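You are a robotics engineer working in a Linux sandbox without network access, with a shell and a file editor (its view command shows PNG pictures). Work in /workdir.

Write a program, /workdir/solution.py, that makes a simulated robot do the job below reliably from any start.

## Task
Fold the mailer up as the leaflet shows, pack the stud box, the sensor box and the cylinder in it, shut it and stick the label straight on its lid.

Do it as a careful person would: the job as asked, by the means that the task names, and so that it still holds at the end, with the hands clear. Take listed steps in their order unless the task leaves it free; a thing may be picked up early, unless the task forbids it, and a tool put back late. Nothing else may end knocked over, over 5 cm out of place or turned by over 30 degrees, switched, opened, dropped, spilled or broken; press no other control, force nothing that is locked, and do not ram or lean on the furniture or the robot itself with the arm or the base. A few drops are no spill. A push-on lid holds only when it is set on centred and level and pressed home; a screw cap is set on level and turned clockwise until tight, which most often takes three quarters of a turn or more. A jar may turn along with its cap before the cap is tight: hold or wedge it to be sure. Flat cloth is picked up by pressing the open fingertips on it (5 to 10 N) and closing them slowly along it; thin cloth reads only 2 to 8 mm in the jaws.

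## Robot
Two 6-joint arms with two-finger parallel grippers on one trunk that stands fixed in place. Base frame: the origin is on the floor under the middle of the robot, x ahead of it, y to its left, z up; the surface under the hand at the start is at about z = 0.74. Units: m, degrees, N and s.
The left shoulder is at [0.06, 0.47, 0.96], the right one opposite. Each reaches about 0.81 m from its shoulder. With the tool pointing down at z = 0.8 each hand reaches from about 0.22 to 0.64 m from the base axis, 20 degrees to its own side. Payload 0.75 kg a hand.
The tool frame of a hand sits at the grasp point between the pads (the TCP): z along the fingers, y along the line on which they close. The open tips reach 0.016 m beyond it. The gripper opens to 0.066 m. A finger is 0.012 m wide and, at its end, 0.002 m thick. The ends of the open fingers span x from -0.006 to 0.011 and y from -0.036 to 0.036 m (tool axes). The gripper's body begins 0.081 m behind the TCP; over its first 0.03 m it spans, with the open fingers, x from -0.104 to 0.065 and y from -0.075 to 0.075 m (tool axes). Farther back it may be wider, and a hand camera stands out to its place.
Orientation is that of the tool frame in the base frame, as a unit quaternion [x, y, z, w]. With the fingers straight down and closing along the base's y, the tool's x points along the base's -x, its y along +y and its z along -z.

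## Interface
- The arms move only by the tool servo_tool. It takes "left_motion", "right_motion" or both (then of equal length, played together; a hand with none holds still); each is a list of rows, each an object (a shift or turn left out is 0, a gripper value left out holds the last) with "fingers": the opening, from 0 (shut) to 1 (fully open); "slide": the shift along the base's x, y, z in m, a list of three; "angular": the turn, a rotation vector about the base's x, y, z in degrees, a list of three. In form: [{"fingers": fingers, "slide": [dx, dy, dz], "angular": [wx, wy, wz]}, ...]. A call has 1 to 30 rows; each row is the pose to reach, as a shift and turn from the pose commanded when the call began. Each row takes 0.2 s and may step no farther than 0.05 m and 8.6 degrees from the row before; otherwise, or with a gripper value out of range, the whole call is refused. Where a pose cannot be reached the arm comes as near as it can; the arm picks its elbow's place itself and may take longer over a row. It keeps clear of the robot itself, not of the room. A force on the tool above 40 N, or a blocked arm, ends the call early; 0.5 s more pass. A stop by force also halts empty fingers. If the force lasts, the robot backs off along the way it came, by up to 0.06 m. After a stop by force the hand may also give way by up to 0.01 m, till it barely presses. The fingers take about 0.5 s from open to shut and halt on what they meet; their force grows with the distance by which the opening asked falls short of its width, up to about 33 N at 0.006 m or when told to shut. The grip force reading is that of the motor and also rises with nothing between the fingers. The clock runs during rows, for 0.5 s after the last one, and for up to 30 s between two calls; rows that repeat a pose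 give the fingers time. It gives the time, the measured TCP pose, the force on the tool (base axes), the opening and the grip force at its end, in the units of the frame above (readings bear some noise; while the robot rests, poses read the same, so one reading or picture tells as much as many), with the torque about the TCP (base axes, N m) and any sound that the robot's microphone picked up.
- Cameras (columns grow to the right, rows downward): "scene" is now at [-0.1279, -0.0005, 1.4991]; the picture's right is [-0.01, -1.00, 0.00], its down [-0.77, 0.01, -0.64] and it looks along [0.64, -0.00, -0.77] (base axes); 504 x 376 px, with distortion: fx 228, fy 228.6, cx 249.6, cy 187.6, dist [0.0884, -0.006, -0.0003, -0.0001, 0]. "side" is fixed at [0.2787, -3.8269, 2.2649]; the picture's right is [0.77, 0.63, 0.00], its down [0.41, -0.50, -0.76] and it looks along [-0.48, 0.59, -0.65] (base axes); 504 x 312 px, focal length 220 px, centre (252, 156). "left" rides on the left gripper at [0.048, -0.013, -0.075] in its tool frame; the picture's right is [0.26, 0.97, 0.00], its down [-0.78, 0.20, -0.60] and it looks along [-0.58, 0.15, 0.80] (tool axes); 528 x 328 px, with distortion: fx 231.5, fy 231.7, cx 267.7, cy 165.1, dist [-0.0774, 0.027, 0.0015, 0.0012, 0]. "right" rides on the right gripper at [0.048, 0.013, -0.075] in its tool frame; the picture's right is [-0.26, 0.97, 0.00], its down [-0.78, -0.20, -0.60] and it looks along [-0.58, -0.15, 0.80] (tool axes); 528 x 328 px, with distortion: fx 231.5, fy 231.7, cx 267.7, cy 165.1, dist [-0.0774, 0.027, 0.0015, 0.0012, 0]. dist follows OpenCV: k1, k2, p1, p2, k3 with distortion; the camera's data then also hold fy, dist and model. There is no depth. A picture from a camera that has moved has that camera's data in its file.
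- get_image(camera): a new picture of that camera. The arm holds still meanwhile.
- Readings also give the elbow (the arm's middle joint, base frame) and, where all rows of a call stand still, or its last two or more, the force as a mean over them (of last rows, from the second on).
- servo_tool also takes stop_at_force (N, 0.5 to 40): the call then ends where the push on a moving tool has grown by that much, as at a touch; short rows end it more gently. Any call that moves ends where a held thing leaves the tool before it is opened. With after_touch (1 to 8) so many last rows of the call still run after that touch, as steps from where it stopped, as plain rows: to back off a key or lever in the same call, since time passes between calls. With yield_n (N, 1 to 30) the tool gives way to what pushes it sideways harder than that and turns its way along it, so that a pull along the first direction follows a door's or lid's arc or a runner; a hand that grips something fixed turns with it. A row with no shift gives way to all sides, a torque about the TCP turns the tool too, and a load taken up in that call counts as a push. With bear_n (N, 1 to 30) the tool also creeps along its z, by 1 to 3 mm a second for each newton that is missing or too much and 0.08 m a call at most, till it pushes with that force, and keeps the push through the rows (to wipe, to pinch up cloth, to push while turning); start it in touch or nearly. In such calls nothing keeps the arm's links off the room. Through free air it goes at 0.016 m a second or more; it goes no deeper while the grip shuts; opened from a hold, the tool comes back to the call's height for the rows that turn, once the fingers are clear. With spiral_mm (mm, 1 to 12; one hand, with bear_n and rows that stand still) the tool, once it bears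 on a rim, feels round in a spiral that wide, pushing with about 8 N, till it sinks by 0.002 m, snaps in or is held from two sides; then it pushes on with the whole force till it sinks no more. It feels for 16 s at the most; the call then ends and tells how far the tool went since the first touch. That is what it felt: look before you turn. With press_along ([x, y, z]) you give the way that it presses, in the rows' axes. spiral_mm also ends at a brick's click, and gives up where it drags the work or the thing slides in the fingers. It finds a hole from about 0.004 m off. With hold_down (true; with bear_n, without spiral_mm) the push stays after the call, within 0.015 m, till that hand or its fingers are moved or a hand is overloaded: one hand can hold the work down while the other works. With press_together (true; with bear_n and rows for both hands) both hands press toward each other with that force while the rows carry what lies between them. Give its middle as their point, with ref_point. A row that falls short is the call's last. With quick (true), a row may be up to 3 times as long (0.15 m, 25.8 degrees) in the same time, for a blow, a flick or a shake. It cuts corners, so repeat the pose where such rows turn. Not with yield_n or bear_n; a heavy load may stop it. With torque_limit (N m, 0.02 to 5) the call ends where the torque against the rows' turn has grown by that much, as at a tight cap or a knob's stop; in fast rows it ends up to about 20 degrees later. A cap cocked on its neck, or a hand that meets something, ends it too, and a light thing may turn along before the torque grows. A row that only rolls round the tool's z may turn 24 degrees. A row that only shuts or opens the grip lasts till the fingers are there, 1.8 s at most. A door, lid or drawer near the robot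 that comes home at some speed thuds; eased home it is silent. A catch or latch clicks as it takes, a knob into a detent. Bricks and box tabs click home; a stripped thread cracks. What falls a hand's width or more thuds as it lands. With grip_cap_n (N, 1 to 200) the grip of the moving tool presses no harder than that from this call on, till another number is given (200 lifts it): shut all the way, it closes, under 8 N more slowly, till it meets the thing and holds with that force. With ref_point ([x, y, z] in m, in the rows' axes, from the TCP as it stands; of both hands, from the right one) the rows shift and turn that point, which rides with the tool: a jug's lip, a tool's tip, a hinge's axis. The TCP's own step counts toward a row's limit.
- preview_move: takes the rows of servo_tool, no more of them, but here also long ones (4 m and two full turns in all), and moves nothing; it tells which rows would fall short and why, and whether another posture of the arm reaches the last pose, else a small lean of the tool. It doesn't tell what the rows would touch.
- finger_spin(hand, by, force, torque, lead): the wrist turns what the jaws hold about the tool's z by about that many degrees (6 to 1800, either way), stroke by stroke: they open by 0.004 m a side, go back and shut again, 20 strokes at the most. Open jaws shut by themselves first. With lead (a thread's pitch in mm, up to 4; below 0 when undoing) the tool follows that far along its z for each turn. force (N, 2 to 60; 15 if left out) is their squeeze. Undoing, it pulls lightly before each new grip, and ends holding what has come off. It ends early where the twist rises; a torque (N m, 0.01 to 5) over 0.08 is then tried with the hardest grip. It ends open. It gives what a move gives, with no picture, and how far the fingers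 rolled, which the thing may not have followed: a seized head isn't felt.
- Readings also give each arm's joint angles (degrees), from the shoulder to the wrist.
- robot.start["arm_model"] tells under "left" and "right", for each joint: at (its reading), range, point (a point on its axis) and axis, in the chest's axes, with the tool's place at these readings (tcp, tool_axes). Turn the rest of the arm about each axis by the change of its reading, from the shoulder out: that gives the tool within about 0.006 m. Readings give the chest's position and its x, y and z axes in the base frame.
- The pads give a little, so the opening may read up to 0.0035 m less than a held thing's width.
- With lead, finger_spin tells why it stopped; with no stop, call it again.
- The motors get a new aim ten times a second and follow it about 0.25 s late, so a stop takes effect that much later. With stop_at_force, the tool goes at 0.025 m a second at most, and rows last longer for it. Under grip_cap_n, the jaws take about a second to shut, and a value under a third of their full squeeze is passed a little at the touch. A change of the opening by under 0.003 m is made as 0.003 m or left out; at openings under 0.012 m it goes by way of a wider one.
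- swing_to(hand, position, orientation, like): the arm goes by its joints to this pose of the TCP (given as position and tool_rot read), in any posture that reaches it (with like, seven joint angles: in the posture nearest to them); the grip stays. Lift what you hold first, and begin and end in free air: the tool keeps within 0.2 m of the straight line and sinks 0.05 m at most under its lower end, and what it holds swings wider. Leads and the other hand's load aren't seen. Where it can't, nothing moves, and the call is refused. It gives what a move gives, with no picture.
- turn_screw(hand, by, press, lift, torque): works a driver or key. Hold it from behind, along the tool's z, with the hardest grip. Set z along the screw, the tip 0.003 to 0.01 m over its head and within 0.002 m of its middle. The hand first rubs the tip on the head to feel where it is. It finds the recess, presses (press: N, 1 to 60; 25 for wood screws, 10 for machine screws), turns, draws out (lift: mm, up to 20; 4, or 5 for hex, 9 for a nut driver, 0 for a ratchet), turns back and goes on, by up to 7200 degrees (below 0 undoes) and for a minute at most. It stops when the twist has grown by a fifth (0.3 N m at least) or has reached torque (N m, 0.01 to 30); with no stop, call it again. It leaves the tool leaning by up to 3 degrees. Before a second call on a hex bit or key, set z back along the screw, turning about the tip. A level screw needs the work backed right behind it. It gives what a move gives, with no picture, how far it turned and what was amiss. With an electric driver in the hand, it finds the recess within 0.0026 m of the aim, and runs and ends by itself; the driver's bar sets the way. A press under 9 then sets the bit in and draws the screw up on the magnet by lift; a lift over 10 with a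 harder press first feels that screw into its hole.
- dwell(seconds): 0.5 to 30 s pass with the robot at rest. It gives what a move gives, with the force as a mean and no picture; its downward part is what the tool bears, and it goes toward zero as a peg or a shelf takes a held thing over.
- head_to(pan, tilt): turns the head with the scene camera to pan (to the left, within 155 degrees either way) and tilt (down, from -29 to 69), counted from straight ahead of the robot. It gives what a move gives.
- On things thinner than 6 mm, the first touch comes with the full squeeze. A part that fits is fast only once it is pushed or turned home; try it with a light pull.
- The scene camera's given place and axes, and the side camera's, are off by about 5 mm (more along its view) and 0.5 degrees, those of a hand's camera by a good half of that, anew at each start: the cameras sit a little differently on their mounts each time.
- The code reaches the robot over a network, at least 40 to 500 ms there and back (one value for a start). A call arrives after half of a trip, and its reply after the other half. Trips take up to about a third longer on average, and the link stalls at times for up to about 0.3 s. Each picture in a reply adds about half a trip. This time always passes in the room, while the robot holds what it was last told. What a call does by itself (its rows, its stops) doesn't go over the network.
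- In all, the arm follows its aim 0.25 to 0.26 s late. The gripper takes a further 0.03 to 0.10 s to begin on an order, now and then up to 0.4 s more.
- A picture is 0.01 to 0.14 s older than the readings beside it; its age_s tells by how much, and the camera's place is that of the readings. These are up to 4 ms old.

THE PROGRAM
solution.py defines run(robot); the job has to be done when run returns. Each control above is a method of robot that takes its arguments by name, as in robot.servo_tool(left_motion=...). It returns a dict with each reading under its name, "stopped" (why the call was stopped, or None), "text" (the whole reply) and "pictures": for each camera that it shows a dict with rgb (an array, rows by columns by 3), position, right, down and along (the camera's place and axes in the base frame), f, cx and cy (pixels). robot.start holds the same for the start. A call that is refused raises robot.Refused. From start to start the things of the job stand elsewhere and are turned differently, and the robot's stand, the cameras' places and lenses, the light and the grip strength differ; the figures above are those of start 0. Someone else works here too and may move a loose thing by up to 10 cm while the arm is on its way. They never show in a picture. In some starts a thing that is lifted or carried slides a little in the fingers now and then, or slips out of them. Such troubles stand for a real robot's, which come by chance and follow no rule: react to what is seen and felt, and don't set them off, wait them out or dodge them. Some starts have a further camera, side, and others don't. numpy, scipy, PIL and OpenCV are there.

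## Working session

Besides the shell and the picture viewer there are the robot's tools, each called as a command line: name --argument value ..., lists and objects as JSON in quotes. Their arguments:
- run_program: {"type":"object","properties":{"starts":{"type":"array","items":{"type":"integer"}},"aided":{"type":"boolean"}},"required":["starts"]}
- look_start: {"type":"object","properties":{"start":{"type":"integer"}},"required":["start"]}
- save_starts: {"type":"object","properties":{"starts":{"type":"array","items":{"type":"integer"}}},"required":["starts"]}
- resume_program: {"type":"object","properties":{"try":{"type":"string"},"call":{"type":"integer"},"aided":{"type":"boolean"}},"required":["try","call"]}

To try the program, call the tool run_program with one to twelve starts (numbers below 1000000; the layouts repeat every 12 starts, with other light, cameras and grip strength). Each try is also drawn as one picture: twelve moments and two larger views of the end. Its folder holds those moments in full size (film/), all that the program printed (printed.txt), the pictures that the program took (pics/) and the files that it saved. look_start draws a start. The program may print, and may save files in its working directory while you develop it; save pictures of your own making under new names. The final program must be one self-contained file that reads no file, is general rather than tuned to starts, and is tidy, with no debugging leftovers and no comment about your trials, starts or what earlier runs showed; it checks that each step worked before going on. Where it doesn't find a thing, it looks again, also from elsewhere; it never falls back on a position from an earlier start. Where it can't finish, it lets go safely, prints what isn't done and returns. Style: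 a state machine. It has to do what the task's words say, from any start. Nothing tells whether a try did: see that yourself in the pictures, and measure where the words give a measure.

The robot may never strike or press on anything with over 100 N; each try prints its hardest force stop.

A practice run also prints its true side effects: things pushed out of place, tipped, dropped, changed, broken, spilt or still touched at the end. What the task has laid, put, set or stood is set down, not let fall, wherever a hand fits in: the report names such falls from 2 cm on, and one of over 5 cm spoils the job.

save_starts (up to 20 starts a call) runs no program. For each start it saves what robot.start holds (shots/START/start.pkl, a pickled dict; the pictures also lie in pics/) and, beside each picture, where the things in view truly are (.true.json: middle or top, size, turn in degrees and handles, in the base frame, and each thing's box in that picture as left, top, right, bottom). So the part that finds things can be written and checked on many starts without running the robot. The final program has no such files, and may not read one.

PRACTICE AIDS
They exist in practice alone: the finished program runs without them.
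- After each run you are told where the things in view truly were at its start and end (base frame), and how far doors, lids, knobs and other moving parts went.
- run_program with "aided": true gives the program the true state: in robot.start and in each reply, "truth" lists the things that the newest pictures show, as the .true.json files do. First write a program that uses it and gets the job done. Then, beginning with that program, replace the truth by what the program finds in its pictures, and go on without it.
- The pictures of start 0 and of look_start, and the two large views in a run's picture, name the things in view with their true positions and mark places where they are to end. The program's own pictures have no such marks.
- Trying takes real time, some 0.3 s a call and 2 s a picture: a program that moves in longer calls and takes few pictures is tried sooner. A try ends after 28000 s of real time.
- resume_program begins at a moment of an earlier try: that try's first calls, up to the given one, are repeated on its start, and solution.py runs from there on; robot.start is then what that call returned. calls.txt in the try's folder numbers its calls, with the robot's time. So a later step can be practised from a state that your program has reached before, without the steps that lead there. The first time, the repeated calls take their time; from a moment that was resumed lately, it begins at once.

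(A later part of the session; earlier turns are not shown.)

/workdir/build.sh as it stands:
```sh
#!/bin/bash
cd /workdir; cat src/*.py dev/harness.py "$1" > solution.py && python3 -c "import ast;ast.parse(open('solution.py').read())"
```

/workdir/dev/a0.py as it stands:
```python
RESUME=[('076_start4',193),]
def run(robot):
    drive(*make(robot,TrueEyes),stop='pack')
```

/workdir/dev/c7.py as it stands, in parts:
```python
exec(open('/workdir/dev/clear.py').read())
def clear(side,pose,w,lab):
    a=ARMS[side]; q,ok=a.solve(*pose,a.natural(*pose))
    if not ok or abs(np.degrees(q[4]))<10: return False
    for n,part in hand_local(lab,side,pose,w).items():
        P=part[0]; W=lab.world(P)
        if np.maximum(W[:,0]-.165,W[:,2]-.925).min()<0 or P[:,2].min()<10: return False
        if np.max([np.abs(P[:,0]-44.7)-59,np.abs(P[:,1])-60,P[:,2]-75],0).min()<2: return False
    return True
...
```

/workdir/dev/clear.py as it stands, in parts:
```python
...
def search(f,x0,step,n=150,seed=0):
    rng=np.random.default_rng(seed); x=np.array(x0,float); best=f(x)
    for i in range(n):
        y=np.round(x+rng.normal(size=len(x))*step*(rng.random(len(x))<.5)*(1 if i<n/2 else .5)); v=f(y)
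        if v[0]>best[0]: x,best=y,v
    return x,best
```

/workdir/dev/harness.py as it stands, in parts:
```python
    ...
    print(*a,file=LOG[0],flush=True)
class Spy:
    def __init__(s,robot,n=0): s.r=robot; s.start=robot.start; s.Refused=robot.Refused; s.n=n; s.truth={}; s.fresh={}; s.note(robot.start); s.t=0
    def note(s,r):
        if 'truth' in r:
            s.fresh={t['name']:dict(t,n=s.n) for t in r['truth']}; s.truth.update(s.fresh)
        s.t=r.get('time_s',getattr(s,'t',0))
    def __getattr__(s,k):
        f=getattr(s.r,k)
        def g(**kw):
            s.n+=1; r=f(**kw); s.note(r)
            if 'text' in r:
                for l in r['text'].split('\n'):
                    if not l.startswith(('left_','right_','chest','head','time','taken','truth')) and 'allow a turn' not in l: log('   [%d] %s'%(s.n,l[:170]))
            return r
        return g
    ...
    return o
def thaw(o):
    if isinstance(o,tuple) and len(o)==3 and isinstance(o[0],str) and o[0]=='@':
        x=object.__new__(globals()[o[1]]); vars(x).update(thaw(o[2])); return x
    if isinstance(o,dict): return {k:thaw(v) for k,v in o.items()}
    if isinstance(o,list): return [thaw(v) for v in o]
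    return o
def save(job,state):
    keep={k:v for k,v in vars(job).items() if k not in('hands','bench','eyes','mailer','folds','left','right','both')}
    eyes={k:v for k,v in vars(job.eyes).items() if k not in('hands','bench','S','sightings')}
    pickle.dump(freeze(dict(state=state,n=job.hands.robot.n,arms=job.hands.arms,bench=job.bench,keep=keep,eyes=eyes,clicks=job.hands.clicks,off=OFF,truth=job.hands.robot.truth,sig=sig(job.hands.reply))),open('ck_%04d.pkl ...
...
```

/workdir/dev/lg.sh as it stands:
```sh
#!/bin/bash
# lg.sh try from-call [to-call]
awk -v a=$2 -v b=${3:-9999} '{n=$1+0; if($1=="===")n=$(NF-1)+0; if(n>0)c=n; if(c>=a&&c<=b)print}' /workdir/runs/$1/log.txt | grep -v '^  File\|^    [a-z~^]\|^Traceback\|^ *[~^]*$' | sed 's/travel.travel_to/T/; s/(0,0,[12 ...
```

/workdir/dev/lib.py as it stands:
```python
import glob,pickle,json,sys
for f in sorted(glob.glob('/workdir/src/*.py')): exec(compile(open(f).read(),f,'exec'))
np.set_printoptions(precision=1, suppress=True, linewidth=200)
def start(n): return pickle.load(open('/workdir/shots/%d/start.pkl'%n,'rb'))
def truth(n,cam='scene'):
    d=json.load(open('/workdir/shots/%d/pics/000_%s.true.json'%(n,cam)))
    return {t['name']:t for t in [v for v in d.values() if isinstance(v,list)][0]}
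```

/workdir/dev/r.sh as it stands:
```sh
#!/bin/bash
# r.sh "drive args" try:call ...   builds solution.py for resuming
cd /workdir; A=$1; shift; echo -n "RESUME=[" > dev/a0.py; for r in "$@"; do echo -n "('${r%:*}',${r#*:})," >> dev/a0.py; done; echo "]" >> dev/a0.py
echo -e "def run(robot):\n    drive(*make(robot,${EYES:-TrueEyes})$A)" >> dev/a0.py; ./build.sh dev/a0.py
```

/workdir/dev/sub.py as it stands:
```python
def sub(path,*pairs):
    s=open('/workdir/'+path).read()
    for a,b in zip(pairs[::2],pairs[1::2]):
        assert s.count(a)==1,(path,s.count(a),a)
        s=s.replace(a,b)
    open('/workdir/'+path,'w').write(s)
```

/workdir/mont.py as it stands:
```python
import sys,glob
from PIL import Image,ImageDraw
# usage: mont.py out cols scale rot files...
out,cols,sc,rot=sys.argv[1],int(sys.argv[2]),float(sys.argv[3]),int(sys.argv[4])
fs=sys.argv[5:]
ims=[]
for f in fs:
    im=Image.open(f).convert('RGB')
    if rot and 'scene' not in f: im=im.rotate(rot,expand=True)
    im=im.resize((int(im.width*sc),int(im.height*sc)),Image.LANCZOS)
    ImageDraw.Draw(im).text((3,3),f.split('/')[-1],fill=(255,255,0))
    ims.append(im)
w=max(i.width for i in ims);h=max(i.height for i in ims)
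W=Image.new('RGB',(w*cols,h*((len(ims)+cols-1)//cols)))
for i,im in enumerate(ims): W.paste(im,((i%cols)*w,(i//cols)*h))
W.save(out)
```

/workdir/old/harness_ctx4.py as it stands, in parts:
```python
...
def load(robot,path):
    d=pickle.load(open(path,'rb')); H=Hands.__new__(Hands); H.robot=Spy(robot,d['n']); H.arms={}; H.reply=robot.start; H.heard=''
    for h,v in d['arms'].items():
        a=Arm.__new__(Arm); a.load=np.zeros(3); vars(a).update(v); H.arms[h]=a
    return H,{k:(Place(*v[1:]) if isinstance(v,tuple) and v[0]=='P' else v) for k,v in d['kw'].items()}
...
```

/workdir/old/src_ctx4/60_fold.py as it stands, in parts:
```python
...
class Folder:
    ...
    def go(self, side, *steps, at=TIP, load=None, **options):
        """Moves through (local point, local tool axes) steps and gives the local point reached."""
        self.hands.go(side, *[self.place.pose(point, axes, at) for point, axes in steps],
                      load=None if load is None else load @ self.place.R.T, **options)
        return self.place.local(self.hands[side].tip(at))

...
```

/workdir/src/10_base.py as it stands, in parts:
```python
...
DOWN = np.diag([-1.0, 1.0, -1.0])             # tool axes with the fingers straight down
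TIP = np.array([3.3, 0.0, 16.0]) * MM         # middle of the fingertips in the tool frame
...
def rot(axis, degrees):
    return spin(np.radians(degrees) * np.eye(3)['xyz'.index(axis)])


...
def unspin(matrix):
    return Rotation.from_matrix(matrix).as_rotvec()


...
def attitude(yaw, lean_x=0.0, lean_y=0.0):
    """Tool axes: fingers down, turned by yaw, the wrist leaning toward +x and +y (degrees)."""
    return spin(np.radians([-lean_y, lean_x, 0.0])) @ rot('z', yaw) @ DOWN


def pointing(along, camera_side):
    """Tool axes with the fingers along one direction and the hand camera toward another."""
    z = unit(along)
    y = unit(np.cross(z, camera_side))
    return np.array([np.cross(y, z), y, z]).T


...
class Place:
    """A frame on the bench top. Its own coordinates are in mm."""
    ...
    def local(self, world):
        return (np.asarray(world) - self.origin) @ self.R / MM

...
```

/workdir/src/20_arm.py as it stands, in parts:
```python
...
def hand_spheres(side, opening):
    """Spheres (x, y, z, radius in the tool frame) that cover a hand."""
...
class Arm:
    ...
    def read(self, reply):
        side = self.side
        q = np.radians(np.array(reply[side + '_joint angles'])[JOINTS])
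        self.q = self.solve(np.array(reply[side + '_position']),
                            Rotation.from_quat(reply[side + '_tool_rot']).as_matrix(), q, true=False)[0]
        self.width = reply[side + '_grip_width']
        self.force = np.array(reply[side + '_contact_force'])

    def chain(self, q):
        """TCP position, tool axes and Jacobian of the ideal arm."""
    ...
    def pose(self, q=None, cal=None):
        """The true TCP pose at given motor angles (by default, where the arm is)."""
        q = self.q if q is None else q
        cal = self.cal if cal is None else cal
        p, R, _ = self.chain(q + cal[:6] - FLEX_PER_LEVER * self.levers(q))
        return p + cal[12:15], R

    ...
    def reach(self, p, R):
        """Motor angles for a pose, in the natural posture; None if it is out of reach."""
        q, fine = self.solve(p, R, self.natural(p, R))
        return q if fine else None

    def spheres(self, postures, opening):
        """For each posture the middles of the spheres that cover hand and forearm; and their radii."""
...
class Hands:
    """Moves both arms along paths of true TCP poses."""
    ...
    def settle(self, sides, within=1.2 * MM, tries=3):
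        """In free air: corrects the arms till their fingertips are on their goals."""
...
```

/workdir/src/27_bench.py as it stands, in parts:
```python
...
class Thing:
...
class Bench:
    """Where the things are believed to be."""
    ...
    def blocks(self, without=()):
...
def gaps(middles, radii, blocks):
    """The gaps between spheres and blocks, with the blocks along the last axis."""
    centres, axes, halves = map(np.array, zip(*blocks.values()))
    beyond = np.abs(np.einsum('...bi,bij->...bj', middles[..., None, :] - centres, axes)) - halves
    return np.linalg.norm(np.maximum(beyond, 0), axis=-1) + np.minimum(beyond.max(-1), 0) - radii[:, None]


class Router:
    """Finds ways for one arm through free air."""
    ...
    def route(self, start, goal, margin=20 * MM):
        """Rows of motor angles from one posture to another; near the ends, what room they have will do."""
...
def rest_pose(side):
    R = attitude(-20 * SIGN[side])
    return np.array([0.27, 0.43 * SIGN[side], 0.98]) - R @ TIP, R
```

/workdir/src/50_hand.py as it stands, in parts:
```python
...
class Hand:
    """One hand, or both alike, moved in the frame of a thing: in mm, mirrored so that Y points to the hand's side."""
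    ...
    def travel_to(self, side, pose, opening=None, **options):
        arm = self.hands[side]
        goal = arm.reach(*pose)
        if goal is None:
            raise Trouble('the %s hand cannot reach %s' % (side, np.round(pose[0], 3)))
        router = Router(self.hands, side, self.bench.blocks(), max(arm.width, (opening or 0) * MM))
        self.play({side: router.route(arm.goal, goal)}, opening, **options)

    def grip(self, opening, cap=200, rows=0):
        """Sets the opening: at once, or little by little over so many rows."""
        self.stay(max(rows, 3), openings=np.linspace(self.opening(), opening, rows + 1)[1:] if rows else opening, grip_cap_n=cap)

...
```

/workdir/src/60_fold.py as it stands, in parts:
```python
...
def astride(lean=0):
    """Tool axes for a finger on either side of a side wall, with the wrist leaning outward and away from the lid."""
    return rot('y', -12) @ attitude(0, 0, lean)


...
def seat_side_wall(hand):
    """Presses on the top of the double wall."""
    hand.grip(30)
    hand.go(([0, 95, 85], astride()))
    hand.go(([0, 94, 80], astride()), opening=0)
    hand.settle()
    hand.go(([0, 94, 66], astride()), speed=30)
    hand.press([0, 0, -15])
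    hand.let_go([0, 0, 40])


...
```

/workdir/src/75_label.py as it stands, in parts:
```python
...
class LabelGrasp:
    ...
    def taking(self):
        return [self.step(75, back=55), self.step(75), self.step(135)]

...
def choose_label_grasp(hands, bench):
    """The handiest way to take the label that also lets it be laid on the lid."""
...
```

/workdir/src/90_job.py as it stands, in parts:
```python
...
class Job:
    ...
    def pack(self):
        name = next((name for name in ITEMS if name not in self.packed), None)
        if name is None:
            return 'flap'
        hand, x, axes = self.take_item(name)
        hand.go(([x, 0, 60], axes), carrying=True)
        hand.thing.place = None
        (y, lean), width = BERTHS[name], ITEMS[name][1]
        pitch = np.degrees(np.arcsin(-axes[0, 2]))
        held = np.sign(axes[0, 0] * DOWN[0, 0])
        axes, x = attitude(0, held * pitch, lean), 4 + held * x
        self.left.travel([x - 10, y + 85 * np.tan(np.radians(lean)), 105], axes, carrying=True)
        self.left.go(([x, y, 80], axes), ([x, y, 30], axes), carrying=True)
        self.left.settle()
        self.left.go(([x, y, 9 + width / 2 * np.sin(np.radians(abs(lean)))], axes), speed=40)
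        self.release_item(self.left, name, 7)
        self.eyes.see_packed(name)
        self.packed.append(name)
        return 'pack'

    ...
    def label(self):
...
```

```bash
cd /workdir && W=135 dev/lg.sh 077_start4 245 402 | grep -v ' T m \|SEE  m  '; dev/r.sh "" 077_start4:401
```

```text
245 crease_side.crease_side_wall m(1,2,1,a-1,t0) Lbe=79 Lfe=87 Li=4 Lo=52 Lt=27 | l(2,140,54)e(2,1,4)f(1,2,5)w2
246 crease_side_wall.grip m(1,2,1,a-1,t0) Li=15 Lo=45 | l(2,139,53)e(2,0,4)f(3,-2,-1)w44
247 crease_side_wall.back_off m(1,2,1,a-1,t0)  | l(-17,155,130)e(1,1,-2)f(2,-2,-3)w44
248 T m(1,2,1,a-1,t0)  | l(0,225,150)e(0,-0,-0)f(-0,-0,-3)w44
251 SEE Lo,Lt,Li m(1,2,1,a-1,t0)  | l(0,225,150)e(0,-0,-0)f(-0,-0,-3)w44
=== left lock call 251 t=424
252 let_go.relax m  | r(-12,-31,5)e(-0,0,1)f(-4,-6,1)w54
253 left_lock.let_go m  | r(-12,-30,86)e(-1,1,2)f(-0,0,-2)w54
257 SEE fr,Rfe m  | r(2,-225,153)e(2,0,3)f(4,4,-1)w54
262 left_lock.upright_end_wall m  | r(-32,-96,41)e(-1,1,1)f(-3,-4,0)w36
263 upright_end_wall.sweep m(-0,2,1,a0,t0) Rfe=91 | r(-31,-95,40)e(0,1,1)f(-2,-6,2)w2
264 upright_end_wall.grip m(-0,2,1,a0,t0)  | r(-31,-94,40)e(0,1,1)f(-3,-6,2)w2
265 left_lock.upright_end_wall m(-2,2,2,a1,t0) fr=91 | r(-22,-95,33)e(1,-0,0)f(-2,-6,9)w2
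268 SEE fr,Rfe m(-2,2,2,a1,t0)  | r(-22,-95,33)e(1,-0,0)f(-2,-6,9)w2
269 left_lock.relax m(1,0,2,a0,t0)  | r(-21,-96,33)e(1,0,0)f(3,6,-2)w2
270 left_lock.grip m(1,0,1,a0,t0) Rfe=86 | r(-21,-96,33)e(1,0,1)f(3,4,-2)w30
271 left_lock.back_off m(1,0,1,a0,t0)  | r(-21,-97,82)e(-0,1,-1)f(-0,-1,-3)w30
272 T m(1,0,1,a0,t0)  | r(1,-224,150)e(1,1,-0)f(5,4,-0)w30
275 SEE ba,Rbe m(1,0,1,a0,t0)  | r(1,-224,150)e(1,1,-0)f(5,4,-0)w30
280 left_lock.upright_end_wall m  | r(37,-101,47)e(1,1,5)f(-3,-4,0)w36
281 upright_end_wall.sweep m(2,5,2,a0,t0) Rbe=89 | r(36,-93,46)e(1,2,4)f(-2,-4,0)w2
282 upright_end_wall.grip m(2,5,1,a0,t0)  | r(36,-93,46)e(1,2,4)f(-3,-4,1)w2
283 left_lock.upright_end_wall m(3,6,2,a-1,t0) ba=91 | r(24,-93,36)e(1,2,4)f(4,4,5)w2
286 SEE ba,Rbe m(3,6,2,a-1,t0)  | r(24,-93,36)e(1,2,4)f(4,4,5)w2
287 T m(-1,-0,2,a0,t0)  | l(1,197,133)e(0,-1,1)f(5,-1,-2)w20
288 lock_side.roll_side_wall m(-1,-0,2,a0,t0) Lo=42 | l(1,192,73)e(-0,-1,1)f(1,0,2)w20
289 roll_side_wall.sweep m(-1,-1,1,a0,t0) Lbe=90 Lfe=90 Li=47 Lo=90 Lt=98 | l(2,82,34)e(2,-2,4)f(-3,3,4)w32
290 squeeze_side_wall.sweep m(-1,-1,1,a0,t0) Li=53 | l(2,81,21)e(2,-2,4)f(-3,4,4)w36
291 squeeze_side_wall.sweep m(0,-3,1,a0,t0) Li=110 Lt=70 | l(4,92,23)e(4,-3,6)f(3,-6,2)w8
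292 wipe_side_wall.grip m(0,-2,2,a0,t0)  | l(4,93,23)e(4,-2,6)f(1,-1,0)w30
293 lock_side.wipe_side_wall m(0,-2,2,a0,t0)  | l(1,95,27)e(1,-0,-1)f(3,-3,-2)w30
295 wipe_side_wall.grip m(-1,-0,2,a0,t0)  | l(-2,95,28)e(-2,-0,0)f(1,-2,-0)w9
   [296] heard: click, click
296 lock_side.wipe_side_wall m(-1,-0,1,a0,t0) Li=99 Lt=81 | l(-1,94,11)e(-1,-1,3)f(2,-1,10)w9
297 wipe_side_wall.relax m(-2,-1,2,a0,t0)  | l(-2,94,11)e(-1,0,-0)f(4,-3,-2)w9
298 seat_side_wall.grip m(-2,-1,2,a0,t0)  | l(-2,95,11)e(-1,0,-0)f(1,-1,-1)w30
299 lock_side.seat_side_wall m(-2,-1,2,a0,t0)  | l(1,95,86)e(1,0,1)f(-1,0,-4)w30
300 lock_side.seat_side_wall m(-2,-1,2,a0,t0)  | l(1,92,85)e(1,-2,5)f(-2,1,2)w0
304 lock_side.seat_side_wall m(-2,-1,1,a0,t0)  | l(-0,94,69)e(-0,-0,3)f(-1,0,3)w0
305 seat_side_wall.press m(-2,-1,1,a0,t0) Li=93 Lt=88 | l(0,93,68)e(0,-1,2)f(3,-2,19)w0
306 let_go.relax m(-2,-1,2,a0,t0)  | l(-1,92,70)e(-1,-0,2)f(4,-3,-3)w0
307 seat_side_wall.let_go m(-2,-1,2,a0,t0)  | l(-2,91,109)e(-2,-2,1)f(-0,0,-4)w0
308 T m(-2,-1,2,a0,t0)  | l(-1,224,151)e(-1,-1,1)f(5,-2,-1)w0
311 SEE Lo,Lt,Li,Lfe,Lbe m(-2,-1,2,a0,t0)  | l(-1,224,151)e(-1,-1,1)f(5,-2,-1)w0
312 left_lock.relax m(-1,1,2,a-1,t0)  | r(20,-99,36)e(-2,-0,0)f(2,2,-4)w2
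313 left_lock.grip m(-1,1,1,a-1,t0) Rbe=78 | r(20,-98,38)e(-1,0,2)f(2,5,-2)w30
314 left_lock.back_off m(-1,1,1,a-1,t0)  | r(-0,-98,83)e(1,2,3)f(3,5,-2)w30
315 T m(-1,1,1,a-1,t0)  | r(1,-225,154)e(1,0,4)f(3,3,-0)w30
318 SEE ba,fr m(-1,1,1,a-1,t0)  | r(1,-225,154)e(1,0,4)f(3,3,-0)w30
=== right side call 318 t=517
320 right_side.hold_side_wall m  | l(-3,95,40)e(-2,-0,4)f(1,-1,2)w34
324 hold_side_wall.grip m(-1,-0,2,a0,t0)  | l(-3,95,34)e(-3,1,-2)f(3,-2,-1)w9
325 drive.right_side m(2,-0,2,a1,t0)  | l(-1,95,34)e(-1,-0,-3)f(4,-3,-0)w9
326 drive.right_side m(2,-0,1,a1,t0)  | l(-1,95,33)e(-1,-0,-1)f(0,-1,11)w9
327 T m(2,-0,1,a1,t0)  | r(0,-224,154)e(1,1,4)f(4,4,-1)w30
330 SEE  m(2,-0,1,a1,t0)  | r(0,-224,154)e(1,1,4)f(4,4,-1)w30
332 lift_inner_wall.lift_edge m  | r(-1,-213,17)e(-1,2,4)f(1,1,2)w42
335 lift_inner_wall.lift_edge m  | r(1,-216,4)e(1,-1,-0)f(-0,0,11)w42
336 lift_inner_wall.lift_edge m(0,1,1,a0,t0)  | r(-2,-208,4)e(-2,0,-0)f(-4,-14,6)w44
337 lift_inner_wall.lift_edge m(1,2,1,a0,t0)  | r(-1,-206,7)e(-1,-0,-3)f(-0,-10,-3)w44
338 lift_inner_wall.lift_edge m(1,3,1,a0,t0) Ri=83 Rt=6 | r(-0,-148,66)e(-0,0,0)f(-3,-6,8)w42
339 crease_side.lift_inner_wall m(1,3,1,a0,t0) Ri=40 Rt=1 | r(-1,-204,67)e(-1,-1,-2)f(3,4,-2)w42
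340 T m(1,2,1,a0,t0)  | r(1,-226,149)e(1,-1,-1)f(4,4,-0)w42
343 SEE Rt,Ri m(1,2,1,a0,t0)  | r(1,-226,149)e(1,-1,-1)f(4,4,-0)w42
344 crease_side.press m  | l(-2,95,33)e(-0,2,-2)f(-1,2,14)w9
346 crease_side.pinch_inner_wall m  | r(0,-192,27)e(0,0,-0)f(-3,-3,2)w47
347 pinch_inner_wall.sweep m(-0,-1,1,a0,t0) Ri=57 Ro=3 Rt=4 | r(-0,-184,31)e(-0,-1,-2)f(-2,-5,0)w3
348 crease_side.crease_side_wall m(1,-0,4,a1,t2) Rbe=89 Rfe=89 Ri=6 Ro=86 Rt=-3 | r(2,-102,105)e(2,-4,-1)f(-4,-9,-0)w2
349 crease_side_wall.grip m(1,-0,4,a1,t1) Ri=9 | r(1,-102,105)e(1,-4,-1)f(-3,-8,0)w3
350 crease_side.crease_side_wall m(1,-0,1,a1,t0) Ro=90 | r(0,-100,60)e(0,-2,-3)f(-0,1,5)w3
351 crease_side_wall.grip m(1,-0,1,a1,t0) Rt=0 | r(0,-100,59)e(0,-2,-4)f(1,0,10)w2
352 crease_side.crease_side_wall m(1,-0,1,a1,t0) Rbe=85 Rfe=87 Ri=3 Ro=52 Rt=26 | r(2,-139,53)e(2,-1,3)f(1,2,2)w2
353 crease_side_wall.grip m(1,-0,1,a1,t0) Ri=18 Ro=45 | r(2,-139,52)e(2,-1,2)f(2,3,-2)w44
354 crease_side_wall.back_off m(1,-0,1,a1,t0) ba=87 | r(-18,-154,131)e(-0,-0,-0)f(3,6,-1)w44
355 T m(1,-0,1,a1,t0)  | r(-0,-228,149)e(-0,-3,-1)f(4,4,-0)w44
358 SEE Ro,Rt,Ri m(1,-0,1,a1,t0)  | r(-0,-228,149)e(-0,-3,-1)f(4,4,-0)w44
=== right lock call 358 t=588
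360 lock_side.roll_side_wall m  | r(2,-192,71)e(1,0,-1)f(-0,-0,2)w20
361 roll_side_wall.sweep m Rbe=90 Ri=68 Ro=90 Rt=76 | r(4,-86,35)e(4,-2,5)f(-4,-9,4)w32
362 squeeze_side_wall.sweep m Rt=80 | r(3,-84,21)e(3,-1,4)f(-3,-8,4)w35
363 squeeze_side_wall.sweep m(1,1,1,a0,t0) Ri=111 Rt=70 | r(5,-95,20)e(5,-0,3)f(5,10,-1)w8
364 wipe_side_wall.grip m(1,1,1,a0,t0) Ri=100 | r(3,-96,20)e(3,-1,3)f(4,7,-2)w31
365 lock_side.wipe_side_wall m(1,1,2,a0,t0) Ri=103 Rt=67 | r(1,-99,25)e(1,-4,-3)f(-0,1,-3)w31
369 wipe_side_wall.grip m(1,1,1,a0,t0) Ri=111 Rt=69 | r(1,-95,29)e(1,-0,-0)f(-3,-2,4)w9
370 lock_side.wipe_side_wall m(1,1,1,a0,t0) Ri=102 Rt=78 | r(2,-96,8)e(2,-1,-0)f(0,1,10)w9
371 wipe_side_wall.relax m(1,1,2,a0,t0)  | r(2,-96,8)e(-0,0,-0)f(3,8,-3)w9
372 wipe_side_wall.grip m(1,1,1,a0,t0)  | r(2,-97,7)e(-0,-1,-0)f(2,3,-1)w30
373 lock_side.wipe_side_wall m(1,1,1,a0,t0)  | r(-2,-95,27)e(-2,0,-1)f(-1,-2,-3)w30
377 wipe_side_wall.grip m(2,1,1,a0,t0)  | r(2,-95,30)e(2,-1,-0)f(-4,-8,2)w9
   [378] heard: click, click
378 lock_side.wipe_side_wall m(2,1,1,a0,t0) Ri=100 Rt=80 | r(4,-95,14)e(4,-0,6)f(0,-2,15)w9
379 wipe_side_wall.relax m(2,1,1,a0,t0)  | r(3,-95,14)e(-0,0,-0)f(4,9,-3)w9
380 seat_side_wall.grip m(2,1,1,a0,t0)  | r(6,-97,14)e(2,-1,-0)f(2,4,-2)w30
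381 lock_side.seat_side_wall m(2,1,1,a0,t0)  | r(0,-94,83)e(0,1,-2)f(1,0,-2)w30
382 lock_side.seat_side_wall m(2,1,1,a0,t0)  | r(1,-92,79)e(1,2,-1)f(-3,-4,0)w0
385 lock_side.seat_side_wall m(2,1,1,a0,t0)  | r(0,-95,68)e(0,-1,2)f(0,1,2)w0
386 seat_side_wall.press m(2,1,1,a0,t0)  | r(0,-94,66)e(0,0,-0)f(1,1,17)w0
387 let_go.relax m(2,1,1,a0,t0)  | r(0,-93,67)e(0,0,1)f(3,7,0)w0
388 seat_side_wall.let_go m(2,1,1,a0,t0)  | r(-0,-94,105)e(-1,0,-1)f(1,-2,-3)w0
389 T m(2,1,1,a0,t0)  | r(1,-225,150)e(1,-0,0)f(4,4,0)w0
392 SEE Ro,Rt,Ri,Rfe,Rbe m(2,1,1,a0,t0)  | r(1,-225,150)e(1,-0,0)f(4,4,0)w0
393 drive.right_lock m(4,6,1,a2,t0)  | l(-1,100,33)e(-1,5,-4)f(-3,6,7)w9
394 right_lock.relax m(4,5,1,a2,t0)  | l(-1,100,32)e(0,0,-0)f(-1,-2,15)w9
395 right_lock.grip m(4,5,1,a2,t0)  | l(-1,99,32)e(-0,-0,-0)f(-2,1,0)w30
396 right_lock.back_off m(4,5,1,a2,t0)  | l(-18,100,108)e(-1,1,-3)f(-0,-0,-4)w30
397 T m(4,5,1,a2,t0)  | l(-1,224,147)e(-1,-1,-3)f(4,-2,-2)w30
398 T m(4,5,1,a2,t0)  | r(1,-225,151)e(1,-0,1)f(4,4,-0)w0
401 SEE li m(4,5,1,a2,t0)  | r(1,-225,151)e(1,-0,1)f(4,4,-0)w0
```

```bash
cd /workdir && python3 - <<'E'
exec(open('dev/sub.py').read())
sub('src/60_fold.py','''    """Presses on the top of the double wall."""
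    hand.grip(30)
    hand.go(([0, 95, 85], astride()))
    hand.go(([0, 94, 80], astride()), opening=0)
    hand.settle()
    hand.go(([0, 94, 66], astride()), speed=30)
''','''    """Presses on the top of the double wall, with the fingertips across it."""
    axes = attitude(-90, 0, -2)
    hand.grip(30)
    hand.go(([0, 95, 85], astride()))
    hand.go(([0, 93, 80], axes), opening=20)
    hand.settle()
    hand.go(([0, 93, 66], axes), speed=30)
''')
sub('src/90_job.py',"""        pitch = np.degrees(np.arcsin(-axes[0, 2]))
        held = np.sign(axes[0, 0] * DOWN[0, 0])
        axes, x = attitude(0, held * pitch, lean), 4 + held * x
""","""        held = np.sign(axes[0, 0] * DOWN[0, 0])
        axes, x = attitude(0, held * np.degrees(np.arcsin(-axes[0, 2])), lean), 4 + held * x
""")
E
python3 dev/dry.py s; dev/r.sh "" 077_start4:401
```

```text
['right_ears', 'left_side', 'left_lock', 'right_side', 'right_lock'] t=328
   lock_side.seat_side_wall both gap n=24 min 9
   seat_side_wall.press both gap n=24 min 9
   let_go.relax both gap n=24 min 9
   seat_side_wall.let_go right elbow n=2 min 29
   lift_inner_wall.lift_edge right feeder n=6 min 4
   crease_side.pinch_inner_wall right feeder n=2 min 4
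   fold_ears.fold_ear right feeder n=1 min 2
```

resume_program --try "077_start4" --call 401 --aided true

```text
start 4: the program ran to its end; ended at 886 s after 115 calls; force stops 0; side effects: none; picture: runs/078_start4/film.png
truly, at the start (base frame, m): mailer middle [0.293, 0.146, 0.741], turned -59.0 degrees; stud box middle [0.257, 0.369, 0.749], turned -54.0 degrees; mailer inside top [0.296, 0.148, 0.743], turned -59.0 degrees; sensor box middle [0.321, 0.484, 0.748], turned 52.0 degrees; cylinder middle [0.541, 0.376, 0.748], turned -81.0 degrees; label middle [0.262, -0.262, 0.815], turned -103.0 degrees; mailer right front ear middle [0.28, -0.001, 0.741], turned to -0.0 degrees (shut 90.0, open 0.0); mailer right outer wall middle [0.359, 0.034, 0.741], turned to -0.0 degrees (shut 90.0, open 0.0); mailer right wall top middle [0.377, 0.004, 0.741], turned to 0.0 degrees (shut 90.0, open 0.0); mailer front wall middle [0.217, 0.101, 0.741], turned to 0.0 degrees (shut 90.0, open 0.0); mailer right inner wall middle [0.395, -0.025, 0.741], turned to 0.0 degrees (shut 90.0, open 0.0); mailer right back ear middle [0.428, 0.087, 0.741], turned to 0.0 degrees (shut 90.0, open 0.0); mailer back wall middle [0.368, 0.191, 0.741], turned to -0.0 degrees (shut 90.0, open 0.0); mailer left outer wall middle [0.226, 0.258, 0.741], turned to -0.0 degrees (shut 90.0, open 0.0); mailer right lid wing middle [0.499, 0.141, 0.741], turned to 0.0 degrees (shut 90.0, open 0.0); mailer left lid wing middle [0.386, 0.33, 0.741], turned to 0.0 degrees (shut 90.0, open 0.0)
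truly, at the end (base frame, m): label middle [0.262, -0.262, 0.815], turned -103.0 degrees; label feeder middle [0.305, -0.272, 0.777], turned -103.0 degrees; mailer left wall top middle [0.351, 0.176, 0.805], turned to 86.4 degrees (shut 90.0, open 0.0); mailer left outer wall middle [0.351, 0.179, 0.773], turned to 89.6 degrees (shut 90.0, open 0.0); mailer left inner wall middle [0.352, 0.172, 0.774], turned to 92.9 degrees (shut 90.0, open 0.0); orange sensor plug middle [0.531, -0.523, 0.765], turned -90.0 degrees; mailer right wall top middle [0.359, -0.014, 0.805], turned to 79.2 degrees (shut 90.0, open 0.0); mailer right outer wall middle [0.359, -0.018, 0.773], turned to 89.7 degrees (shut 90.0, open 0.0); mailer right inner wall middle [0.359, -0.011, 0.775], turned to 100.0 degrees (shut 90.0, open 0.0); orange sensor plug middle [0.531, -0.577, 0.765], turned -90.0 degrees; orange sensor plug middle [0.531, -0.623, 0.765], turned -90.0 degrees; mailer lid middle [0.356, 0.081, 0.802], turned to 91.2 degrees (shut 90.0, open 0.0); mailer front wall middle [0.299, 0.078, 0.773], turned to 89.2 degrees (shut 90.0, open 0.0); orange sensor plug middle [0.531, -0.677, 0.765], turned -90.0 degrees; yellow sensor lead middle [0.617, -0.55, 0.754]
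truly, parts that move: mailer right front ear turns from 90 (shut) to 0 (open) degrees: -0 at the start, -0 to 90.7 on the way, 89.5 at the end; mailer right outer wall turns from 90 (shut) to 0 (open) degrees: -0 at the start, -0.1 to 90.4 on the way, 89.7 at the end; mailer right wall top turns from 90 (shut) to 0 (open) degrees: 0 at the start, -3 to 80.5 on the way, 79.2 at the end; mailer front wall turns from 90 (shut) to 0 (open) degrees: 0 at the start, 0 to 91.4 on the way, 89.2 at the end; mailer right inner wall turns from 90 (shut) to 0 (open) degrees: 0 at the start, -0.1 to 111.2 on the way, 100 at the end; mailer right back ear turns from 90 (shut) to 0 (open) degrees: 0 at the start, 0 to 90 on the way, 89.5 at the end; mailer back wall turns from 90 (shut) to 0 (open) degrees: -0 at the start, -0 to 91.2 on the way, 91.2 at the end; mailer left outer wall turns from 90 (shut) to 0 (open) degrees: -0 at the start, -0 to 92.5 on the way, 89.6 at the end
wings@467 shut@490 label@509 FAIL@513 Trouble('a move was cut short (out of reach)') t=886 real=397
```

```bash
cd /workdir && W=150 dev/lg.sh 078_start4 401 | grep -v ' T m \|SEE  m  '
```

```text
=== pack call 401 t=0
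   item stud box (0.4392, 0.4190, -53.0) True
404 pack.take_item m  | l(90,332,28)e(-2,1,-2)f(-0,-0,1)w66
408 pack.take_item m  | l(91,330,7)e(-0,-1,1)f(-3,1,3)w66
409 take_item.grip m  | l(92,331,7)e(1,-0,1)f(-2,2,4)w50
410 step.pack m  | l(92,330,58)e(1,-1,-2)f(-0,-1,-5)w50
412 step.pack m  | l(6,-4,31)e(2,0,1)f(1,-2,0)w50
416 step.pack m  | l(5,-4,13)e(1,0,4)f(-0,0,9)w50
417 release_item.grip m  | l(5,-3,13)e(1,1,4)f(-1,1,-1)w57
418 release_item.back_off m  | l(5,-2,94)e(1,2,-0)f(1,0,-3)w57
   packed stud box [ 0.9 -3.  12. ] 1.0 0 True
=== pack call 419 t=680
   item sensor box (0.3242, 0.4840, 52.0) True
422 pack.take_item m  | l(-21,401,30)e(0,1,0)f(1,-1,3)w55
424 pack.take_item m  | l(-21,400,7)e(0,0,1)f(-1,-1,3)w55
425 take_item.grip m  | l(-20,400,6)e(1,0,-0)f(1,0,8)w39
426 step.pack m  | l(-22,400,59)e(-1,-0,-1)f(-0,1,-5)w39
428 step.pack m  | l(6,53,30)e(2,1,0)f(0,-1,1)w39
431 step.pack m  | l(4,52,16)e(0,0,3)f(-0,0,9)w39
432 release_item.grip m  | l(4,53,17)e(0,1,4)f(-0,1,-0)w47
433 release_item.back_off m  | l(3,33,96)e(-1,0,-0)f(-0,2,-2)w47
   packed sensor box [ 2.9 53.9 11. ] 1.0 0 True
=== pack call 434 t=707
   item cylinder (0.5442, 0.3760, -81.0) True
437 pack.take_item m  | l(196,285,31)e(1,0,1)f(2,-1,2)w47
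439 pack.take_item m  | l(195,285,8)e(-0,0,1)f(1,-1,2)w47
440 take_item.grip m  | l(194,285,6)e(-1,1,-0)f(2,0,8)w32
441 step.pack m  | l(193,286,55)e(-2,1,-5)f(-0,0,-3)w32
443 step.pack m  | l(2,-56,30)e(-2,-0,0)f(0,-1,0)w32
446 step.pack m  | l(5,-57,15)e(1,-1,3)f(0,1,8)w32
447 release_item.grip m  | l(5,-58,16)e(1,-2,4)f(1,-1,0)w39
448 release_item.back_off m  | l(7,-37,93)e(3,-0,-3)f(3,-5,-2)w39
   packed cylinder [  2.1 -55.1  11. ] 1.0 0 True
=== pack call 449 t=735
=== flap call 449 t=735
454 SEE li m  | r(0,-226,150)e(0,-1,-0)f(-5,-3,-0)w0
457 flap.fold_flap m  | l(170,54,165)e(1,-1,0)f(-6,2,2)w60
458 fold_flap.grip m  | l(171,53,165)e(2,-2,0)f(-5,2,1)w2
460 flap.fold_flap m(-2,3,2,a0,t0) fl=77 li=-51 | l(122,55,171)e(1,0,-3)f(-1,2,-2)w2
461 fold_flap.grip m(-2,3,1,a0,t0) fl=68 | l(124,55,171)e(3,0,-2)f(1,-0,-3)w30
462 fold_flap.back_off m(-2,3,1,a0,t0)  | l(117,154,180)e(1,-0,-3)f(4,-2,-4)w30
463 T m(-2,3,1,a0,t0)  | l(1,224,149)e(1,-1,-1)f(5,-2,-0)w30
464 T m(-2,3,1,a0,t0)  | r(2,-225,149)e(2,-0,-1)f(-2,-1,-0)w0
467 SEE fl,li m(-2,3,1,a0,t0)  | r(2,-225,149)e(2,-0,-1)f(-2,-1,-0)w0
=== wings call 467 t=775
470 wings.bend_wings m  | l(103,107,113)e(1,-1,1)f(-4,1,2)w60 r(101,-108,112)e(-2,0,0)f(-5,-3,1)w60
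471 bend_wings.grip m(-1,0,1,a0,t0) Lw=21 Rw=21 | l(105,105,111)e(2,-2,-0)f(-1,2,1)w3 r(103,-106,111)e(0,1,-0)f(-2,-4,1)w3
472 wings.bend_wings m(-4,-3,1,a1,t0) Lw=44 Rw=45 | l(99,100,117)e(1,-1,0)f(-1,-0,3)w3 r(99,-103,116)e(1,-2,-1)f(1,0,1)w3
473 bend_wings.grip m(-4,-3,1,a1,t0) Lw=36 Rw=37 | l(99,101,116)e(1,-1,-1)f(-0,1,2)w40 r(99,-103,116)e(1,-2,-1)f(2,1,1)w40
474 wings.bend_wings m(-4,-3,1,a1,t0)  | l(63,157,161)e(1,-1,0)f(4,-2,-2)w40 r(63,-161,160)e(0,-3,-1)f(4,3,-2)w40
475 T m(-4,-3,1,a1,t0)  | l(1,224,149)e(1,-1,-1)f(-0,0,-4)w40
476 T m(-4,-3,1,a1,t0)  | r(0,-227,151)e(0,-2,1)f(-1,0,-3)w40
479 SEE Lw,Rw,li m(-4,-3,1,a1,t0)  | r(0,-227,151)e(0,-2,1)f(-1,0,-3)w40
482 wings.squeeze_wings m  | l(100,139,108)e(0,-1,0)f(-5,1,3)w32 r(99,-141,109)e(0,-1,1)f(-6,-3,3)w32
483 squeeze_wings.sweep m(1,-5,2,a1,t1) Lw=172 Rw=172 | l(111,57,101)e(8,9,-1)f(-5,16,4)w6 r(111,-58,103)e(8,-10,0)f(-9,-18,5)w7
485 squeeze_wings.sweep m(1,-4,1,a1,t0) Lw=96 Rw=96 | l(92,185,114)e(-1,0,-2)f(4,-0,-5)w46 r(95,-186,114)e(1,-1,-2)f(5,1,-4)w43
486 T m(1,-4,1,a1,t0)  | l(2,223,149)e(2,-2,-1)f(3,-1,-1)w46
487 T m(1,-4,1,a1,t0)  | r(1,-225,150)e(1,-0,0)f(4,4,-1)w43
490 SEE Lw,Rw,li m(1,-4,1,a1,t0)  | r(1,-225,150)e(1,-0,0)f(4,4,-1)w43
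=== shut call 490 t=830
493 shut.swing_lid m  | l(135,62,132)e(1,-0,-1)f(-4,1,2)w66
495 swing_lid.sweep m(5,-0,1,a-2,t0) ba=91 fl=104 li=70 | l(-38,59,87)e(-0,-3,0)f(0,-3,3)w34
496 T m(5,-0,1,a-2,t0)  | r(-24,-61,141)e(-1,-1,-0)f(-3,-5,0)w0
497 drive.shut m(5,-0,1,a-2,t0)  | r(-23,-27,97)e(0,-2,1)f(-4,-6,1)w0
498 shut.grip m(5,-0,1,a-2,t0)  | l(-36,61,86)e(1,-1,-1)f(1,-1,2)w49
499 drive.shut m(5,-0,1,a-2,t0)  | l(-69,153,130)e(0,-2,-1)f(2,-2,-6)w49
500 drive.shut m(5,-0,1,a-2,t0) fl=92 li=87 | r(-27,-25,70)e(2,-0,4)f(1,-0,4)w0
501 shut.press m(4,-0,1,a-2,t0) fl=88 li=91 | r(-29,-27,63)e(0,-2,-2)f(2,3,14)w0
502 let_go.relax m(4,-0,1,a-2,t0)  | r(-27,-27,64)e(1,-0,1)f(4,6,-2)w0
503 shut.let_go m(4,-0,1,a-2,t0)  | r(-27,-29,123)e(2,-2,-1)f(-1,-1,-3)w0
505 T m(4,-0,1,a-2,t0)  | l(1,224,150)e(1,-1,-0)f(-0,0,-2)w49
506 T m(4,-0,1,a-2,t0)  | r(2,-227,150)e(2,-2,-0)f(4,4,-0)w0
509 SEE li,fl   | r(2,-227,150)e(2,-2,-0)f(4,4,-0)w0
=== label call 509 t=875
510 label.travel_to   | l(-74,351,239)e(2,-1,-1)f(4,-1,0)w66
511 label.travel_to   | r(-105,-508,240)e(1,-1,0)f(4,1,1)w66
   label (0.2652, -0.2620, -13.0)
   [513] right hand out of reach, approached as far as the arm can: row 14 (row 14: the arm would meet the robot's body; short by 0.006 m and 6.0 degr
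513 T   | l(-75,352,239)e(1,-0,-1)f(2,-1,0)w66 r(-147,-418,102)e(0,0,-0)f(3,0,2)w26
<run_path>.Trouble: a move was cut short (out of reach)
```

```bash
cd /workdir && grep -h "robot's body" runs/*/log.txt runs/*/printed.txt | cut -c1-140 | sort | uniq -c | head; cat > /tmp/q6.py <<'E'
exec(open('/workdir/dev/clear.py').read())
exec(open('/workdir/dev/harness.py').read().split('class Spy')[0].split('TRUE=')[0]); 
src=open('/workdir/dev/harness.py').read(); exec(src[src.index('def thaw'):src.index('def save')])
d=thaw(pickle.load(open('/workdir/runs/078_start4/ck_0509.pkl','rb')))
class H(dict): 
    arms=None
h=H(d['arms']); b=d['bench']; b.feeder=b.label.place=Place(.2652,-.262,-13)
g=choose_label_grasp(h,b); print(vars(g))
hand=Hand(h,b,b.label,g.side); a=hand.arm
for s in g.taking():
    q=a.reach(*hand.pose(*s)); m,r=a.spheres(q,.026); G=gaps(m,r,b.blocks())[0]; n=list(b.blocks())
    i=G[:,0].argmin(); print(np.degrees(q),'deck',G[i,0]*1000,i,m[0,i]*1000,r[i],'feeder',G[:,n.index('feeder')].min()*1000)
q0=a.reach(*rest_pose('right')); h['left'].q=h['left'].reach(*rest_pose('left'))
rows=Router(h,'right',b.blocks(),.066).route(q0,a.reach(*hand.pose(*g.taking()[0]))); print(len(rows))
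for k,q in enumerate(rows[-8:]):
    m,r=a.spheres(q,.026); G=gaps(m,r,b.blocks())[0]; i=G[:,0].argmin(); p,R=a.pose(q); print(k+len(rows)-7,np.degrees(q),b.mailer.place.local(p+R@TIP),G[i,0]*1000,i,m[0,i]*1000)
print(np.degrees(a.cal[:6]))
E
python3 /tmp/q6.py; tail -7 runs/078_start4/calls.txt; python3 mont.py /tmp/m.png 2 1 0 $(ls runs/078_start4/pics/*.png | tail -3 | grep -v left)
```

```text
      1    [163] left hand out of reach, approached as far as the arm can: row 3 (row 3: the arm would meet the robot's body; short by 0.009 m and 1
      1    [231] left hand out of reach, approached as far as the arm can: row 2 (row 2: the arm would meet the robot's body; short by 0.005 m and 0
      1    [282] left hand out of reach, approached as far as the arm can: row 1 (row 1: the arm would meet the robot's body; short by 0.009 m and 2
      1    [37] right hand out of reach, approached as far as the arm can: row 3 (row 3: the arm would meet the robot's body; short by 0.006 m and 1
      1    [39] left hand out of reach, approached as far as the arm can: row 2 (row 2: the arm would meet the robot's body; short by 0.004 m and 0.
      1    [513] right hand out of reach, approached as far as the arm can: row 14 (row 14: the arm would meet the robot's body; short by 0.006 m an
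      1    [65] left hand out of reach, approached as far as the arm can: row 2 (row 2: the arm would meet the robot's body; short by 0.016 m and 0.
      1    [79] left hand out of reach, approached as far as the arm can: row 2 (row 2: the arm would meet the robot's body; short by 0.024 m and 0.
      1    [88] right hand out of reach, approached as far as the arm can: row 1 (row 1: the arm would meet the robot's body; short by 0.014 m and 2
      1    [93] left hand out of reach, approached as far as the arm can: row 2 (row 2: the arm would meet the robot's body; short by 0.025 m and 0.
{'side': 'right', 'heading': 100, 'pitch': 22, 'flip': 1, 'point': array([-26.,  34.,   0.])}
[-21.9  21.6 156.4  66.5  66.3 -89.5] deck 0.1962652322721123 20 [ 184.2 -427.6  885.9] 0.024 feeder 30.162644793168862
[ -5.2  28.6 157.2  86.3  65.4 -97.7] deck 3.0770316557742134 20 [ 187.1 -376.6  865.2] 0.024 feeder -2.480175551675276
[ -5.2   7.8 159.7  79.   67.  -78. ] deck 2.136164884722961 20 [ 186.1 -376.6  925.3] 0.024 feeder 40.76849244300022
14
7 [ -4.8  -2.2 142.2  32.   71.3 -50. ] [-153.1 -447.3  136.3] 43.925867279461166 20 [ 216.2 -438.8  963.2]
8 [ -7.2   1.2 144.2  36.9  70.6 -55.6] [-155.3 -439.3  129.1] 33.50868682714744 20 [ 212.  -438.4  949.7]
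9 [ -9.7   4.6 146.2  41.9  69.9 -61.3] [-156.  -432.2  122.9] 24.947119533332675 20 [ 207.5 -437.5  937. ]
10 [-12.1   8.  148.3  46.8  69.2 -66.9] [-155.2 -426.2  117.3] 18.803020880292813 20 [ 202.8 -436.2  925.2]
11 [-14.6  11.4 150.3  51.7  68.5 -72.6] [-153.1 -421.6  112.1] 14.10560305936414 20 [ 198.1 -434.4  914.2]
12 [-17.   14.8 152.3  56.6  67.8 -78.2] [-150.2 -418.3  106.9] 9.428883426847383 20 [ 193.4 -432.4  904.1]
13 [-19.5  18.2 154.4  61.5  67.  -83.9] [-146.8 -416.7  101.5] 4.797946345776342 20 [ 188.8 -430.1  894.6]
14 [-21.9  21.6 156.4  66.5  66.3 -89.5] [-143.3 -416.4   95.6] 0.1962652322721123 20 [ 184.2 -427.6  885.9]
[-1.4  0.2 -0.1  2.4  2.3  1.4]
510 878.3 s servo_tool
511 881.7 s servo_tool
512 881.7 s get_image
513 885.6 s servo_tool
514 885.6 s get_image
515 885.7 s get_image
516 885.9 s get_image
```

View /tmp/m.png

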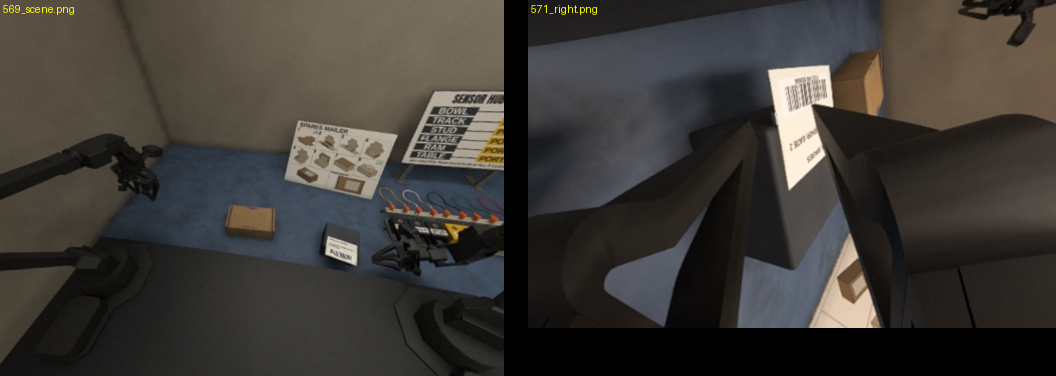

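```bash
cd /workdir && cat > dev/e30.py <<'E'
def run(robot):
    H=Hands(robot); b=Bench(); out=[]
    hand=Hand(H,b,Thing(Place(.3,0,0)),'right'); a=H['right']
    hand.travel_to('right',rest_pose('right'),26)
    def rows(poses):
        p0,R0=a.sent
        return [{'slide':(p-p0).tolist(),'angular':np.degrees(unspin(R@R0.T)).tolist()} for p,R in poses]
    for y in (-.30,):
      for flip in (1,-1):
        for pitch in (22,38):
          for heading in (40,55,70,85,100,115):
            along=rot('z',heading)@rot('y',pitch)@[1,0,0]; R=pointing(along,-flip*np.cross(along,[0,0,1]))
            S=hand_spheres('right',.026); reach=((S[:,:3]-TIP)@R.T)[:,0]-S[:,3]; x0=.16-reach.min()+.036
            q=a.reach(np.array([x0,y,.815])-R@TIP,R)
            if q is None: print(flip,pitch,heading,'none'); continue
            P=[a.chain(a.q+(q-a.q)*f)[:2] for f in np.linspace(0,1,7)[1:]]+[(np.array([x0-.003*k,y,.815])-R@TIP,R) for k in range(1,25)]
            t=robot.preview_move(right_motion=rows(P))['text']; m=re.search(r'row (\d+)',t)
            k=int(m[1])-6 if m else 99
            print(flip,pitch,heading,'sphere',reach.argmin(),'limit tip x %.0f'%((x0-.003*k)*1000),'model gap',36-3*k,np.degrees(q).round(),t[t.find('row'):][:60].replace('\n',' ') if 'body' not in t else '')
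    print(t)
E
./build.sh dev/e30.py
```

```text
(no output)
```

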